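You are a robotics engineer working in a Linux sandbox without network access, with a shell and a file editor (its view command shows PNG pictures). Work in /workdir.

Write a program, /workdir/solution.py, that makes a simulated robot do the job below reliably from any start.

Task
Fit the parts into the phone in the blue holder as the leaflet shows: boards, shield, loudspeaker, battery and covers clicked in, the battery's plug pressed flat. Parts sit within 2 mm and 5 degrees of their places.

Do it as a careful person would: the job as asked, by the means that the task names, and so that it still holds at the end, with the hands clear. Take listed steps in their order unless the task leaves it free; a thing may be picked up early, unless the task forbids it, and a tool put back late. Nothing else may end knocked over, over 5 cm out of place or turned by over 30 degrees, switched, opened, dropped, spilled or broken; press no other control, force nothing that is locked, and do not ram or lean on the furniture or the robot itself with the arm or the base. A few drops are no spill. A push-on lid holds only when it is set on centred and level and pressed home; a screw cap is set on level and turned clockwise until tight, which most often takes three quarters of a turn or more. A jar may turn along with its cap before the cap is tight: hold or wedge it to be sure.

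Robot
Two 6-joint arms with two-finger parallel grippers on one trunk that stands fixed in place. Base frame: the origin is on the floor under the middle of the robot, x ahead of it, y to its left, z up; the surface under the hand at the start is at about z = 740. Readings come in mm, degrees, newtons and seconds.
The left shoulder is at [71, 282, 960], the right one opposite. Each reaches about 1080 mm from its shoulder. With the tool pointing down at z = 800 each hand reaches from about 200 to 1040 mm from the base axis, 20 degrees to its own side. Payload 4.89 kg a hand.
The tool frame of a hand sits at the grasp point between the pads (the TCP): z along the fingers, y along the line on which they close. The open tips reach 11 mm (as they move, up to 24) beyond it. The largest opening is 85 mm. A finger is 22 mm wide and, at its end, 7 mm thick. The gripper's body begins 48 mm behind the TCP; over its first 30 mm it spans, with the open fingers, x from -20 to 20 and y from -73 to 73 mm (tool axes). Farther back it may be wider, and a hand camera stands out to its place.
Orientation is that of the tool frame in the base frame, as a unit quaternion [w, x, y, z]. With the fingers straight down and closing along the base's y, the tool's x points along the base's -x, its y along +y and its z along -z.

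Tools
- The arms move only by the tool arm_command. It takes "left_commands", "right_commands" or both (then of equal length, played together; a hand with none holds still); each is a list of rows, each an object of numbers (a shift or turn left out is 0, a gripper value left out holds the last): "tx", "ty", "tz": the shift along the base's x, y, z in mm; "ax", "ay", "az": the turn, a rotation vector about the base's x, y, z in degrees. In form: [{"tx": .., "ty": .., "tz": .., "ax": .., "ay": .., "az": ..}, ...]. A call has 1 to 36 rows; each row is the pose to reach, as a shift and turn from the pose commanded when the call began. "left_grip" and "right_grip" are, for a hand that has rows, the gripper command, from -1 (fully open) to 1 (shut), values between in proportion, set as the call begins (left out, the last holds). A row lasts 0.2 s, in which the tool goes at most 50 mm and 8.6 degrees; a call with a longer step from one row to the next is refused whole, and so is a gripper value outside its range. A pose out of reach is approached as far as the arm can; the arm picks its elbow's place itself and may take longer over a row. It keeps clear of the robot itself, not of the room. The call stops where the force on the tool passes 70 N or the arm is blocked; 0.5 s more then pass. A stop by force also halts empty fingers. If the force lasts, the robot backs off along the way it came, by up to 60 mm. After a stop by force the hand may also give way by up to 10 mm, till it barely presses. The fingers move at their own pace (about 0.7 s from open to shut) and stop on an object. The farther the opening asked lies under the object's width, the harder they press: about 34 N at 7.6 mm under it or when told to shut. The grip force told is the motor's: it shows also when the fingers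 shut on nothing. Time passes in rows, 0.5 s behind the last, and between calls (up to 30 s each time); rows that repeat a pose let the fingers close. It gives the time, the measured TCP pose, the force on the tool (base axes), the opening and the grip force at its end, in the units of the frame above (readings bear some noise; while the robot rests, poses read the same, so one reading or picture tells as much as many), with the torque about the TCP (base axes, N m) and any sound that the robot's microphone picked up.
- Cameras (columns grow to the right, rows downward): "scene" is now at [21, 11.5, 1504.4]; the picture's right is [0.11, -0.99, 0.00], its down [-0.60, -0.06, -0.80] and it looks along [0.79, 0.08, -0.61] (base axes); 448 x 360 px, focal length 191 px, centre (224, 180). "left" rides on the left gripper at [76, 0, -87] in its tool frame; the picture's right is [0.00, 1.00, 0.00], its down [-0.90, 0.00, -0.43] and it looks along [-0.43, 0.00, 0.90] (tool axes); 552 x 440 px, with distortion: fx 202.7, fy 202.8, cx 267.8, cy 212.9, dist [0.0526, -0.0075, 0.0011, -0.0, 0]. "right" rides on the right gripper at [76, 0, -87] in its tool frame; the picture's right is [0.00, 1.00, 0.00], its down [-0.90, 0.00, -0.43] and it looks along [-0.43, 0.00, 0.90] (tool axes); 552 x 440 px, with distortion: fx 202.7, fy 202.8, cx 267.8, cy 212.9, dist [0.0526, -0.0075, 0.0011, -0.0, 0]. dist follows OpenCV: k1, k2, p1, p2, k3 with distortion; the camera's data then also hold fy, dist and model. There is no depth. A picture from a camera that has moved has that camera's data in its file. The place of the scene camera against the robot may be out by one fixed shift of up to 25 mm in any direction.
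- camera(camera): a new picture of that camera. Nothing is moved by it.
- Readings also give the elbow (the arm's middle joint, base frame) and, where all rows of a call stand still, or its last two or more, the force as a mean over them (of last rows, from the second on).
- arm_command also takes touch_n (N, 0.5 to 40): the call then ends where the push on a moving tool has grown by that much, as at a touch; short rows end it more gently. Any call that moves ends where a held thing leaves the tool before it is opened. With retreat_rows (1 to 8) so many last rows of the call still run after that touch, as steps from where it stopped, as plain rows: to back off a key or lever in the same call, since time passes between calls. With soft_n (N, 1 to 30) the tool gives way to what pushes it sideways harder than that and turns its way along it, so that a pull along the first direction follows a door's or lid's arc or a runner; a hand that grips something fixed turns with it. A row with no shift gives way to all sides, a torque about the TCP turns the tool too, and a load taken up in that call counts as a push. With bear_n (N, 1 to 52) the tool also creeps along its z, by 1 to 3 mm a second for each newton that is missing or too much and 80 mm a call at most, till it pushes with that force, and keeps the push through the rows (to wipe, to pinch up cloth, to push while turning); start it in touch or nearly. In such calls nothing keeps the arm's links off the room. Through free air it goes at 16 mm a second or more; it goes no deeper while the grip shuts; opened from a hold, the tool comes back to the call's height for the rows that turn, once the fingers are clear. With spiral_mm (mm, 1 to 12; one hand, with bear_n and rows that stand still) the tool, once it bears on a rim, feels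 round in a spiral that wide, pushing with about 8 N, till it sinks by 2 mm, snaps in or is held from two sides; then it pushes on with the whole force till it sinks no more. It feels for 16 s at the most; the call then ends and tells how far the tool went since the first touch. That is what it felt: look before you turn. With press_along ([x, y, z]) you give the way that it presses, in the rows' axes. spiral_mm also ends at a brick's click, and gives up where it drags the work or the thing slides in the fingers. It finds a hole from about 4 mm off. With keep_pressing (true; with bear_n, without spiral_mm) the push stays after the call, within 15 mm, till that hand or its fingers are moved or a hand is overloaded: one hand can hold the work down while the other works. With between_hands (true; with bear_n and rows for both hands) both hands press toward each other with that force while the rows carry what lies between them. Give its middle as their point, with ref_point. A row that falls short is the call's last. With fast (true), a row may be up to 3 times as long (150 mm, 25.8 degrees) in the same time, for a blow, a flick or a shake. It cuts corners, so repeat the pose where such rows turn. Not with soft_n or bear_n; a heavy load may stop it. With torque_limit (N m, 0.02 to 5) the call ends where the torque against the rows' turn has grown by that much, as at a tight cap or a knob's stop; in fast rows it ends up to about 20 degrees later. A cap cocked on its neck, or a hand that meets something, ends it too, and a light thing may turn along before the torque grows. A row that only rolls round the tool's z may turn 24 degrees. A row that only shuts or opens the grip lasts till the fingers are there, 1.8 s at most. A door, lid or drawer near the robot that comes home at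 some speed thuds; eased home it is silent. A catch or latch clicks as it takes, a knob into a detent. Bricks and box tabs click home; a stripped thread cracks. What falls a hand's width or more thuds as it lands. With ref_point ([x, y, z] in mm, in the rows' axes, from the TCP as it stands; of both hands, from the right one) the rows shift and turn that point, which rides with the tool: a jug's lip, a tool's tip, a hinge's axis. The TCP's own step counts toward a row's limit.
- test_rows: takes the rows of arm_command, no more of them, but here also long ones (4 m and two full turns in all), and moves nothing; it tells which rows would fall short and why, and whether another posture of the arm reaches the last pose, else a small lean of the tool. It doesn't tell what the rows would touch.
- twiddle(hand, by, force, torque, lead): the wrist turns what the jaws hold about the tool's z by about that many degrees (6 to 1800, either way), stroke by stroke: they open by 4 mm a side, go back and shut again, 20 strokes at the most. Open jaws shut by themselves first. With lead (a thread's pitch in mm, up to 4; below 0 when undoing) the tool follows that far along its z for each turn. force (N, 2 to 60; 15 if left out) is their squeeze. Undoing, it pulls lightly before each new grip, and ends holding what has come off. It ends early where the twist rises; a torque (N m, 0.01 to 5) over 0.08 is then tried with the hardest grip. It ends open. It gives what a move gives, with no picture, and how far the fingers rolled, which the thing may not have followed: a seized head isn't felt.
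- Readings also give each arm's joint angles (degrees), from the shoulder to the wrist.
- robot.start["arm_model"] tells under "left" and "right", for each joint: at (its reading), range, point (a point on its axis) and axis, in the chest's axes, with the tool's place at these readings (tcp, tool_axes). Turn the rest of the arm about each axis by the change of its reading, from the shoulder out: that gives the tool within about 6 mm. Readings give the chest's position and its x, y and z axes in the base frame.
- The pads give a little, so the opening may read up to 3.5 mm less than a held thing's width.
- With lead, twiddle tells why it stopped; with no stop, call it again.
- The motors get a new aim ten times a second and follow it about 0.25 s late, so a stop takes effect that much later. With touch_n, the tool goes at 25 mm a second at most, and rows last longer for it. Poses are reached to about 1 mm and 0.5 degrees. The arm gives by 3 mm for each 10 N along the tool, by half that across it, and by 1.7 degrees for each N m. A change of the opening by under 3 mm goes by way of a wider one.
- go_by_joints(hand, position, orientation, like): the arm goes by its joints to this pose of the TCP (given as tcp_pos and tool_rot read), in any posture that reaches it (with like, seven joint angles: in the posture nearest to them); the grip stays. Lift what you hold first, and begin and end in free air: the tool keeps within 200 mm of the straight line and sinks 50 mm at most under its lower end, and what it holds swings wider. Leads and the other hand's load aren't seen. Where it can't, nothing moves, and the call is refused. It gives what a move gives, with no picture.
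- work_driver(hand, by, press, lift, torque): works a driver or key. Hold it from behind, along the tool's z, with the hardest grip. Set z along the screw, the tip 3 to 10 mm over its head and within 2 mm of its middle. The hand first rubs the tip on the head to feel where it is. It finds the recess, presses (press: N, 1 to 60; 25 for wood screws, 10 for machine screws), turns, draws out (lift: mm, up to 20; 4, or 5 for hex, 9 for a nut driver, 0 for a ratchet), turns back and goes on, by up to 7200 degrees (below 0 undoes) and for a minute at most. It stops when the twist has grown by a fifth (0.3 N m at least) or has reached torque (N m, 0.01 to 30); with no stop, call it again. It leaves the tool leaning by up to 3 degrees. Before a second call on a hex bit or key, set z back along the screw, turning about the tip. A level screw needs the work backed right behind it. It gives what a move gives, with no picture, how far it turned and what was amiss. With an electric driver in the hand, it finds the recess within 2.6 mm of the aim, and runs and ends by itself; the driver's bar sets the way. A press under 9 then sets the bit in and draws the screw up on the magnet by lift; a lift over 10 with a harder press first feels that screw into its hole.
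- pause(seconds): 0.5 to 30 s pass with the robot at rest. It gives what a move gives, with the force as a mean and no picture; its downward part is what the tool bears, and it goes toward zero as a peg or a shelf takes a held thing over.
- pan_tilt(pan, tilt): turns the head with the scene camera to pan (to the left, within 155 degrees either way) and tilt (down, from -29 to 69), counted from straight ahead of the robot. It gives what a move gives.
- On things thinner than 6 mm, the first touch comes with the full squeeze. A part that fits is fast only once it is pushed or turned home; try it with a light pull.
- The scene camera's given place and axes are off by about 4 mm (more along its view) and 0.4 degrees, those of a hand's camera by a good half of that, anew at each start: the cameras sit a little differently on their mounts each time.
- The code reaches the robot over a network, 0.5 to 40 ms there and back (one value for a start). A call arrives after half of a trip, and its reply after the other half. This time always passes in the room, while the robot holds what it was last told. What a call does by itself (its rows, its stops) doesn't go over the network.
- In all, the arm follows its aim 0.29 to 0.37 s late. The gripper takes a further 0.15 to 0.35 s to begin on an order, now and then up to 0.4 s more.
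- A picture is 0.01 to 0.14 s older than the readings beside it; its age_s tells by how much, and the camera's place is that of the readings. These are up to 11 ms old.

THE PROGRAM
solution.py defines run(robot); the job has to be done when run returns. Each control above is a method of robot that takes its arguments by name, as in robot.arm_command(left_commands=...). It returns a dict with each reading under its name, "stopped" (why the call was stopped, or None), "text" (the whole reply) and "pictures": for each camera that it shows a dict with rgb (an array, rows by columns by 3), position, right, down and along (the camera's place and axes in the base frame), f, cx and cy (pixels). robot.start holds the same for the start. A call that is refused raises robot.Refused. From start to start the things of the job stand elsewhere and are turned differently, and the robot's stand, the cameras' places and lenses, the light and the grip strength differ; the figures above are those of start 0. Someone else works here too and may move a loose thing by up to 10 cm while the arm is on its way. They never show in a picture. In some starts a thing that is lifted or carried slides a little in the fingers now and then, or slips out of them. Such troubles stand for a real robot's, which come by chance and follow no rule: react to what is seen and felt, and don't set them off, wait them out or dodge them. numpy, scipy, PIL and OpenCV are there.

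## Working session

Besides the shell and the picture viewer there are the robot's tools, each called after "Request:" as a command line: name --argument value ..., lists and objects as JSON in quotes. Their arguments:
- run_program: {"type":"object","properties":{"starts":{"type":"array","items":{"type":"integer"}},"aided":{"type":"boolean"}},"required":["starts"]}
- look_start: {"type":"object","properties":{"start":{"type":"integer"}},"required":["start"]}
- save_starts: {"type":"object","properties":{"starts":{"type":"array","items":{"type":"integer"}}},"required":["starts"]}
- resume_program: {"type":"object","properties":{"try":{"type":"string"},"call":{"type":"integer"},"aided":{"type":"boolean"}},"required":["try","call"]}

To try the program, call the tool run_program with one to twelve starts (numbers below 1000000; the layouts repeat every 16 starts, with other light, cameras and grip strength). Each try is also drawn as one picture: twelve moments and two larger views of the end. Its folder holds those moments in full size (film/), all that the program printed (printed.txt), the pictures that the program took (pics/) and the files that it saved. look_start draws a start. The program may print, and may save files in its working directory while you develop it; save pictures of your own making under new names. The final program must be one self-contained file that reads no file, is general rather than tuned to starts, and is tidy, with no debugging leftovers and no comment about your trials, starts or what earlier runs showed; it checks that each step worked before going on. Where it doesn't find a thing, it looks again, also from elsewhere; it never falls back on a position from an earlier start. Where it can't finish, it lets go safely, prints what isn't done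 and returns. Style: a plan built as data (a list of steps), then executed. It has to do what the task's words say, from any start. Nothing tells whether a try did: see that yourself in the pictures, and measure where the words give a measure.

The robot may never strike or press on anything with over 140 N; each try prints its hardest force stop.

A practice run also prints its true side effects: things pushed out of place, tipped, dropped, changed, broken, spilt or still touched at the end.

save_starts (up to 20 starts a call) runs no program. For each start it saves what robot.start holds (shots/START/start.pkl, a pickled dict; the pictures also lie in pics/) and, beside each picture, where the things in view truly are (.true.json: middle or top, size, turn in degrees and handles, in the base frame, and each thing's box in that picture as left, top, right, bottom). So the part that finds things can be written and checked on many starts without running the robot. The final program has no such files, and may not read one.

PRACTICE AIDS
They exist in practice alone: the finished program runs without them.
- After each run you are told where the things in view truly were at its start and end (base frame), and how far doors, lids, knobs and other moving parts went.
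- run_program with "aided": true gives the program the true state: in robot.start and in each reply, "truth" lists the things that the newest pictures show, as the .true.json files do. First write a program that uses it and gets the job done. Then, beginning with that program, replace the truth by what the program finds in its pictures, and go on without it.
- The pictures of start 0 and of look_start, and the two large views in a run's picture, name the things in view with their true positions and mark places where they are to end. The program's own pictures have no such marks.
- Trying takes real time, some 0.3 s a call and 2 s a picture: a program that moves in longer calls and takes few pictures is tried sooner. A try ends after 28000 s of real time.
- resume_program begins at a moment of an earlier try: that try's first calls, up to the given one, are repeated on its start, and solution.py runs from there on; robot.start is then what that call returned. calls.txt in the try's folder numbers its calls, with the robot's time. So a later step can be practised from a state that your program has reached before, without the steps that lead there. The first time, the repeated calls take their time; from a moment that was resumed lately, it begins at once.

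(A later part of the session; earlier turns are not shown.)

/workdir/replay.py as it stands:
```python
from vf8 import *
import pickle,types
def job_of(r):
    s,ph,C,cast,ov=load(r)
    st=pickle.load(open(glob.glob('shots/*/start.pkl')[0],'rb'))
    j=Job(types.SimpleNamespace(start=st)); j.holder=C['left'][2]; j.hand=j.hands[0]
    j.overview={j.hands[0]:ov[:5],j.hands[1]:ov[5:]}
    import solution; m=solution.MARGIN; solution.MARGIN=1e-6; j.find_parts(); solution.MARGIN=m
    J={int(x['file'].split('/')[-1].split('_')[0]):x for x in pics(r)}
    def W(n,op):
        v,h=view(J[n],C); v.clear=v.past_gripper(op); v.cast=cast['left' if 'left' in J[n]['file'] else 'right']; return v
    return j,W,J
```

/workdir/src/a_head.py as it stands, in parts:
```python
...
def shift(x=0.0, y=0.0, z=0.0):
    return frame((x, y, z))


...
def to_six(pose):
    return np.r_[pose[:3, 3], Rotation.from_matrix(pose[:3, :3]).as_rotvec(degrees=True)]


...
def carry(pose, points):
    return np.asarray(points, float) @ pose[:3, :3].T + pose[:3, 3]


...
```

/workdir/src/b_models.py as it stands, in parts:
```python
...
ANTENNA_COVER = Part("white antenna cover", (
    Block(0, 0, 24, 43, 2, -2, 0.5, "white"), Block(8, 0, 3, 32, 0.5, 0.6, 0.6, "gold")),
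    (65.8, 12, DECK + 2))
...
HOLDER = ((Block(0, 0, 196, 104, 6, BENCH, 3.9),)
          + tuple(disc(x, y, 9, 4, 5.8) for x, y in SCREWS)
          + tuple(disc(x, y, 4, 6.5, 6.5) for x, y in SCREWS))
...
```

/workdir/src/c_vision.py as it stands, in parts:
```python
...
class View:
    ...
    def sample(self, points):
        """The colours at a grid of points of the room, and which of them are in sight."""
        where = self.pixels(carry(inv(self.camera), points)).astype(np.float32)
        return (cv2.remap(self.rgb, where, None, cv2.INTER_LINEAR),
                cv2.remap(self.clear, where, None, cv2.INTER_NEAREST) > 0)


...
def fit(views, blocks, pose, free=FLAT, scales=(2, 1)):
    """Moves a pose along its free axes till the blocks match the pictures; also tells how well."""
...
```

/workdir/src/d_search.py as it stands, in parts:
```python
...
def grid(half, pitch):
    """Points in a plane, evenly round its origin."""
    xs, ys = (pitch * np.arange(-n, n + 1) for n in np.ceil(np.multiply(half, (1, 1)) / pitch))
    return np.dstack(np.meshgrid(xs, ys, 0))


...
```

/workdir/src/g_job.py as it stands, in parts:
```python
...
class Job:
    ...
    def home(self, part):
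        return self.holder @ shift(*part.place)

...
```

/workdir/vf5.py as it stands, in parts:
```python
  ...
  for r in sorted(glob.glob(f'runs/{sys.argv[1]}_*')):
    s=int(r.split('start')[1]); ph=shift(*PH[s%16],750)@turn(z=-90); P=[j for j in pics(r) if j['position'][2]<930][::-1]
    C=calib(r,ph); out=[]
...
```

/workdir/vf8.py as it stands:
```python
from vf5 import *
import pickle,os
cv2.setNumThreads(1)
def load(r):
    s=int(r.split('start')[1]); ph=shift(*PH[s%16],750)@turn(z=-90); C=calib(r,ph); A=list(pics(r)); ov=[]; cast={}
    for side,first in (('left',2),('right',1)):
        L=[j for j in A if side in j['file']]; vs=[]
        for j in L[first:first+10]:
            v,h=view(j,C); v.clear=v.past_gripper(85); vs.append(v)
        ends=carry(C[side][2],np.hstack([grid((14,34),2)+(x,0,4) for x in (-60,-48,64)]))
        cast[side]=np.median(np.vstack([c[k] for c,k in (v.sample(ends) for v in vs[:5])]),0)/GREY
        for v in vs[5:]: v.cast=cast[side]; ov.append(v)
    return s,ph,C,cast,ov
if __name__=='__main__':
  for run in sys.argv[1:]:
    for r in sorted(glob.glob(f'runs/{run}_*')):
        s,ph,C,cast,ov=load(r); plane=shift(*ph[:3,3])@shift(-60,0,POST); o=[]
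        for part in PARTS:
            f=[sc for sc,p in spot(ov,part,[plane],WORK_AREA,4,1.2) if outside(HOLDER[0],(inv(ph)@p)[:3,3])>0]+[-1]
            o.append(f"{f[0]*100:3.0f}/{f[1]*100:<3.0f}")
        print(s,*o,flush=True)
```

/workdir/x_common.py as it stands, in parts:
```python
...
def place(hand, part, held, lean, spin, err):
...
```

```bash
cd /workdir && cat > vf14.py <<'E'
from replay import *
r='runs/050_start11224'; j,W,J=job_of(r); part=ANTENNA_COVER; tiles=[]
calls=open(r+'/calls.txt').read().split('\n')
for n,x in J.items():
    if n<380: continue
    d=norm(np.array(x['position'])-carry(j.holder,part.place))
    if d>190: continue
    v=W(n,64); c,ok=v.sample(carry(j.holder,grid(2,1)+(part.place[0],part.place[1],8)))
    h,m=fit([v],HOLDER,j.holder,scales=(1,)); home=h@shift(*part.place)
    p,m2=fit([v],part.blocks,home@shift(z=.7),(0,1,2,5),(2,1))
    print(n,calls[n-1],round(d),ok.all(),np.round(to_six(inv(home)@p),1),round(m2,2))
    g=grid((24,32),1/4)[::-1]+(part.place[0],part.place[1],8.0)
    im=np.ascontiguousarray(v.sample(carry(h,g))[0][...,::-1]).astype(np.uint8); cv2.putText(im,str(n),(2,14),0,.5,(0,255,255),1); tiles.append(im)
tiles=tiles[-24:]
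while len(tiles)%8: tiles.append(tiles[0]*0)
cv2.imwrite('pics/ant11224.png',np.vstack([np.hstack(tiles[i:i+8]) for i in range(0,len(tiles),8)]))
E
python3 vf14.py; python3 vf.py 050; timeout 400 python3 vf5.py 050
```

```text
405 405 621.9 s arm_command 133 True [ -2.7 -20.4  49.    0.    0.   -1.4] 0.49
417 417 638.5 s arm_command 162 True [ 21.8 -26.   46.9   0.    0.    0.3] 0.71
420 420 644.1 s arm_command 144 True [ -0.4 -13.1  24.    0.    0.   -0.2] 0.66
441 441 672.3 s arm_command 148 True [  0.2 -14.5  31.1   0.    0.   -0.3] 0.67
457 457 698.1 s arm_command 170 True [-1.5  2.2 -5.3  0.   0.   0.7] 0.72
459 459 700.5 s arm_command 152 True [ 2.1 -3.7  8.3  0.   0.   1.2] 0.62
469 469 716.5 s arm_command 176 False [ 14.3 -34.5  37.5   0.    0.    0.6] 0.61
481 481 735.9 s arm_command 162 True [  0.1 -25.8  33.2   0.    0.   -0.5] 0.85
488 488 746.0 s arm_command 183 False [-0.4 -0.6 -3.6  0.   0.   0.5] 0.68
490 490 749.3 s arm_command 166 True [  2.1 -12.8  16.9   0.    0.    0.6] 0.61
499 499 760.6 s arm_command 184 False [-10.4   9.  -21.1   0.    0.    0.9] 0.6
501 501 763.0 s arm_command 167 True [  2.3 -12.3  16.4   0.    0.    1.5] 0.7
516 516 785.7 s arm_command 160 True [ 9.5 -6.2 13.4  0.   0.   1.6] 0.81
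518 518 788.9 s arm_command 142 True [ 2.1 -1.6  6.1  0.   0.   1.5] 0.59
543 543 827.7 s arm_command 142 True [-1.  -4.3 13.9  0.   0.   0.4] 1.03
557 557 846.8 s arm_command 165 True [ 1.2 -1.2  3.4  0.   0.  -3. ] 1.97
559 559 850.6 s arm_command 146 True [ 0.6 -0.9  2.9  0.   0.  -3.5] 1.91
586 586 898.2 s arm_command 157 False [-21.8 -25.6  32.7   0.    0.   11.1] 0.64
599 599 921.1 s arm_command 151 True [ 0.8 -1.4  1.8  0.   0.  -4. ] 1.92
602 602 925.9 s arm_command 157 False [-2.  -3.2  4.9  0.   0.  -3.2] 1.76
618 618 954.7 s arm_command 164 True [-1.8 -1.8  3.7  0.   0.  -3.9] 2.0
633 633 974.8 s arm_command 176 True [-3.1 -3.   5.4  0.   0.  -3.8] 2.02
645 645 990.6 s arm_command 184 False [-10.3 -34.8  30.6   0.    0.   -0.7] 1.38
656 656 1003.5 s arm_command 188 False [-19.8 -23.2  34.7   0.    0.   -3.2] 0.93
10423 | copper 0.4mm +0.1 | front  0.2mm -0.7 | earpie 0.2mm -0.2 | main b 0.6mm -1.7 | vibrat 0.8mm -0.0
11224 | copper 0.3mm +0.8 | front  0.8mm -2.8 | earpie 0.5mm +0.7 | main b 0.1mm -0.9 | vibrat 0.7mm +0.0
12025 | copper 0.5mm -0.0 | front  0.3mm -3.3 | earpie 0.4mm -0.5 | main b 1.0mm -2.3 | vibrat 0.7mm -0.0
13626 | copper 0.2mm +0.8 | front  0.7mm -1.0 | earpie 0.5mm +0.1 | main b 0.3mm -1.0 | vibrat 0.5mm -0.0
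14427 | copper 0.1mm +0.8 | front  0.6mm -1.3 | earpie 0.3mm -0.1 | main b 0.1mm -0.2 | vibrat 0.2mm -0.0
3216 | copper 0.1mm -0.6 | front  0.9mm -0.2 | earpie 0.3mm -0.2 | main b 0.3mm -1.3 | vibrat 0.3mm -0.0
4817 | copper 0.6mm +0.5 | front  0.6mm -0.8 | earpie 0.5mm -0.8 | main b 0.7mm -0.7 | vibrat 0.2mm -0.0
5218 | copper 0.7mm -0.0 | front  0.7mm -1.1 | earpie 0.4mm -0.0 | main b 0.7mm -2.3 | vibrat 0.7mm +0.0
6419 | copper 0.7mm +0.4 | front  0.5mm -1.9 | earpie 0.6mm -0.2 | main b 0.7mm -1.9 | vibrat 0.0mm +0.0
7220 | copper 0.5mm -0.0 | front  0.5mm -0.1 | earpie 0.4mm +0.4 | main b 0.9mm -1.8 | vibrat 0.2mm -0.0
8021 | copper 0.4mm +0.0 | front  1.5mm -3.2 | earpie 0.7mm +0.1 | main b 0.4mm -1.8 | vibrat 0.4mm +0.0
9622 | copper 0.5mm +1.0 | front  0.3mm -1.3 | earpie 0.7mm +0.1 | main b 1.0mm -1.2 | vibrat 0.6mm -0.0Traceback (most recent call last):
  File "/workdir/vf14.py", line 11, in <module>
    print(n,calls[n-1],round(d),ok.all(),np.round(to_six(inv(home)@p),1),round(m2,2))
            ~~~~~^^^^^
IndexError: list index out of range
```

View /workdir/pics/bat207.png

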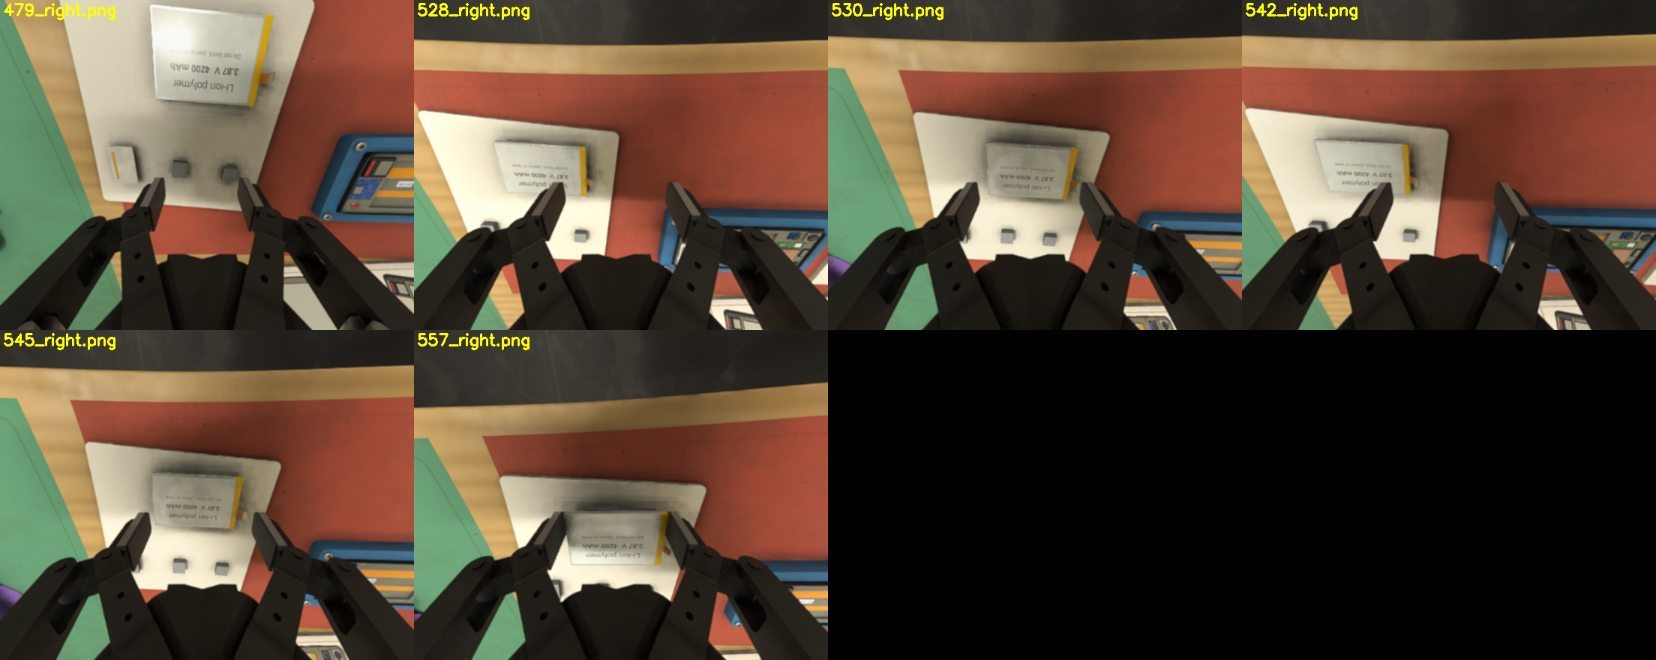

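View /workdir/pics/hidden.png

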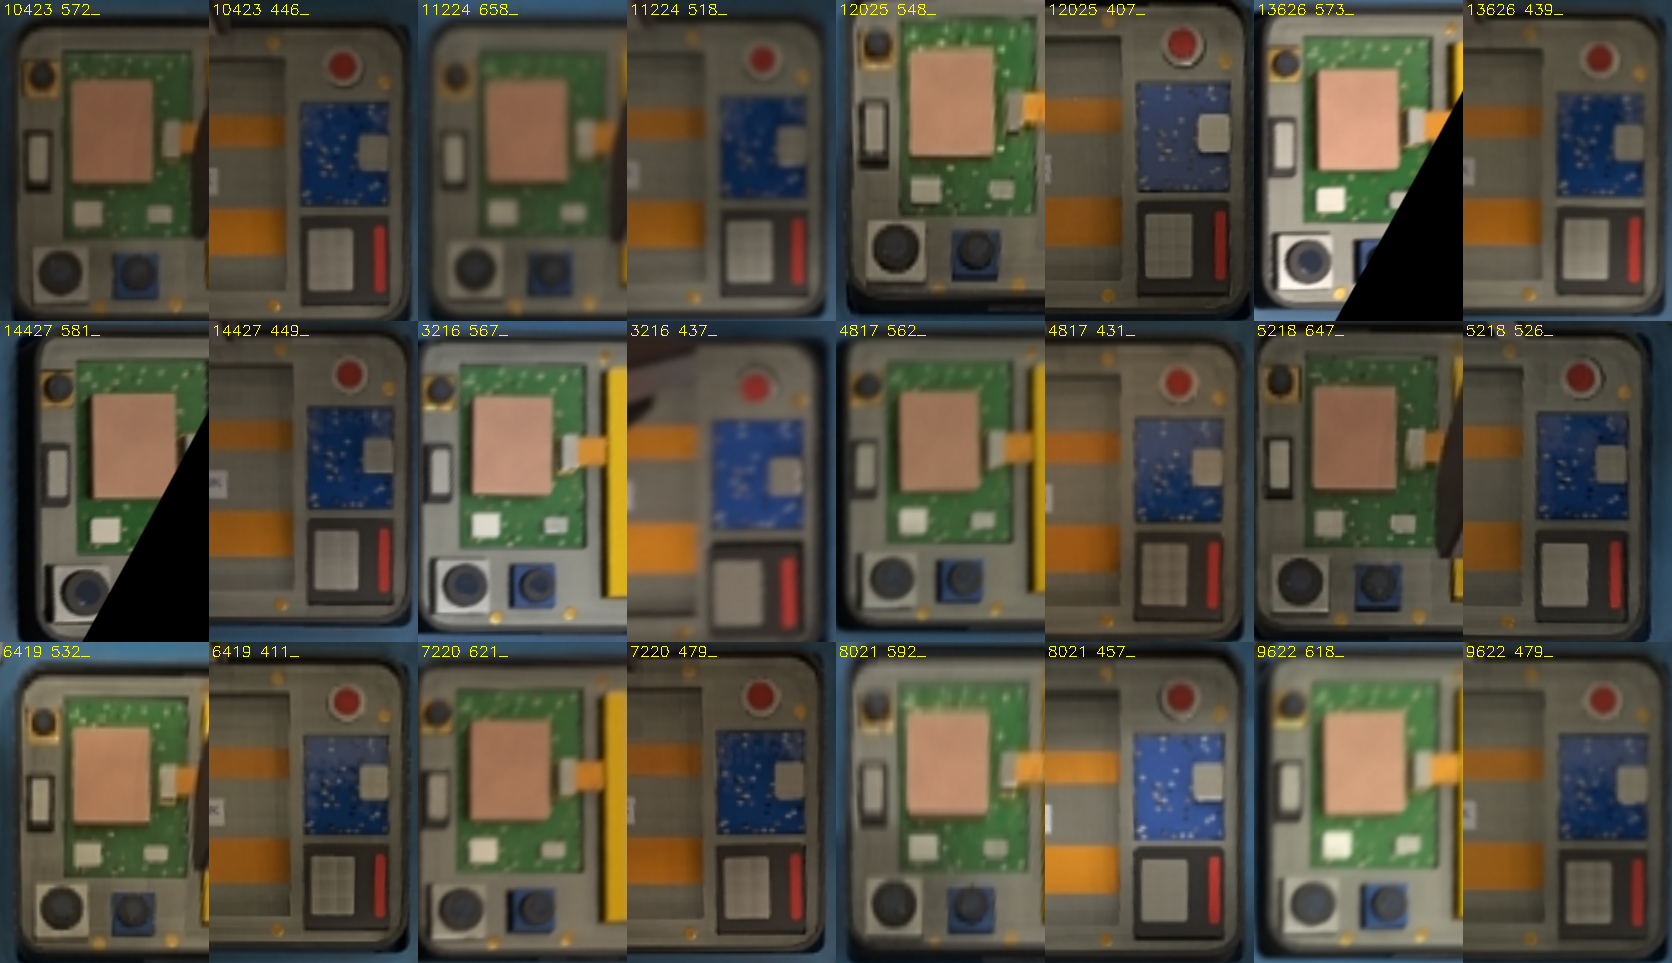

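```bash
cd /workdir && cat runs/04[89]_*/printed.txt runs/050_*/printed.txt | sort | uniq -c; for d in runs/04[89]_* runs/050_*; do cmp -s solution.py $d/solution.py || echo differs $d; done; ls -d runs/04[89]_* runs/050_* | wc -l; python3 -m pyflakes solution.py 2>&1 | head; grep -n "print(" solution.py
```

```text
     28 All parts are fitted and the plug is flat.
      1 The front camera: it is not in the fingers. Looking again.
      3 The main board cover: it left the fingers. Looking again.
      1 The main board: it left the fingers. Looking again.
      1 The vibration motor: it is not in the fingers. Looking again.
      2 The white antenna cover: it left the fingers. Looking again.
      1 The yellow-edged phone battery: the fingers did not close on it. Looking again.
28
python3.13: No module named pyflakes
1372:                print(f"The {part.name}: {trouble}. Looking again.")
1454:            print(f"Could not {step.words}: {trouble}.")
1455:            print("Not done: " + "; ".join(left.words for left in PLAN[number:]) + ".")
1458:        print("All parts are fitted and the plug is flat.")
1463:        print(f"Could not take the hand away: {trouble}.")
```

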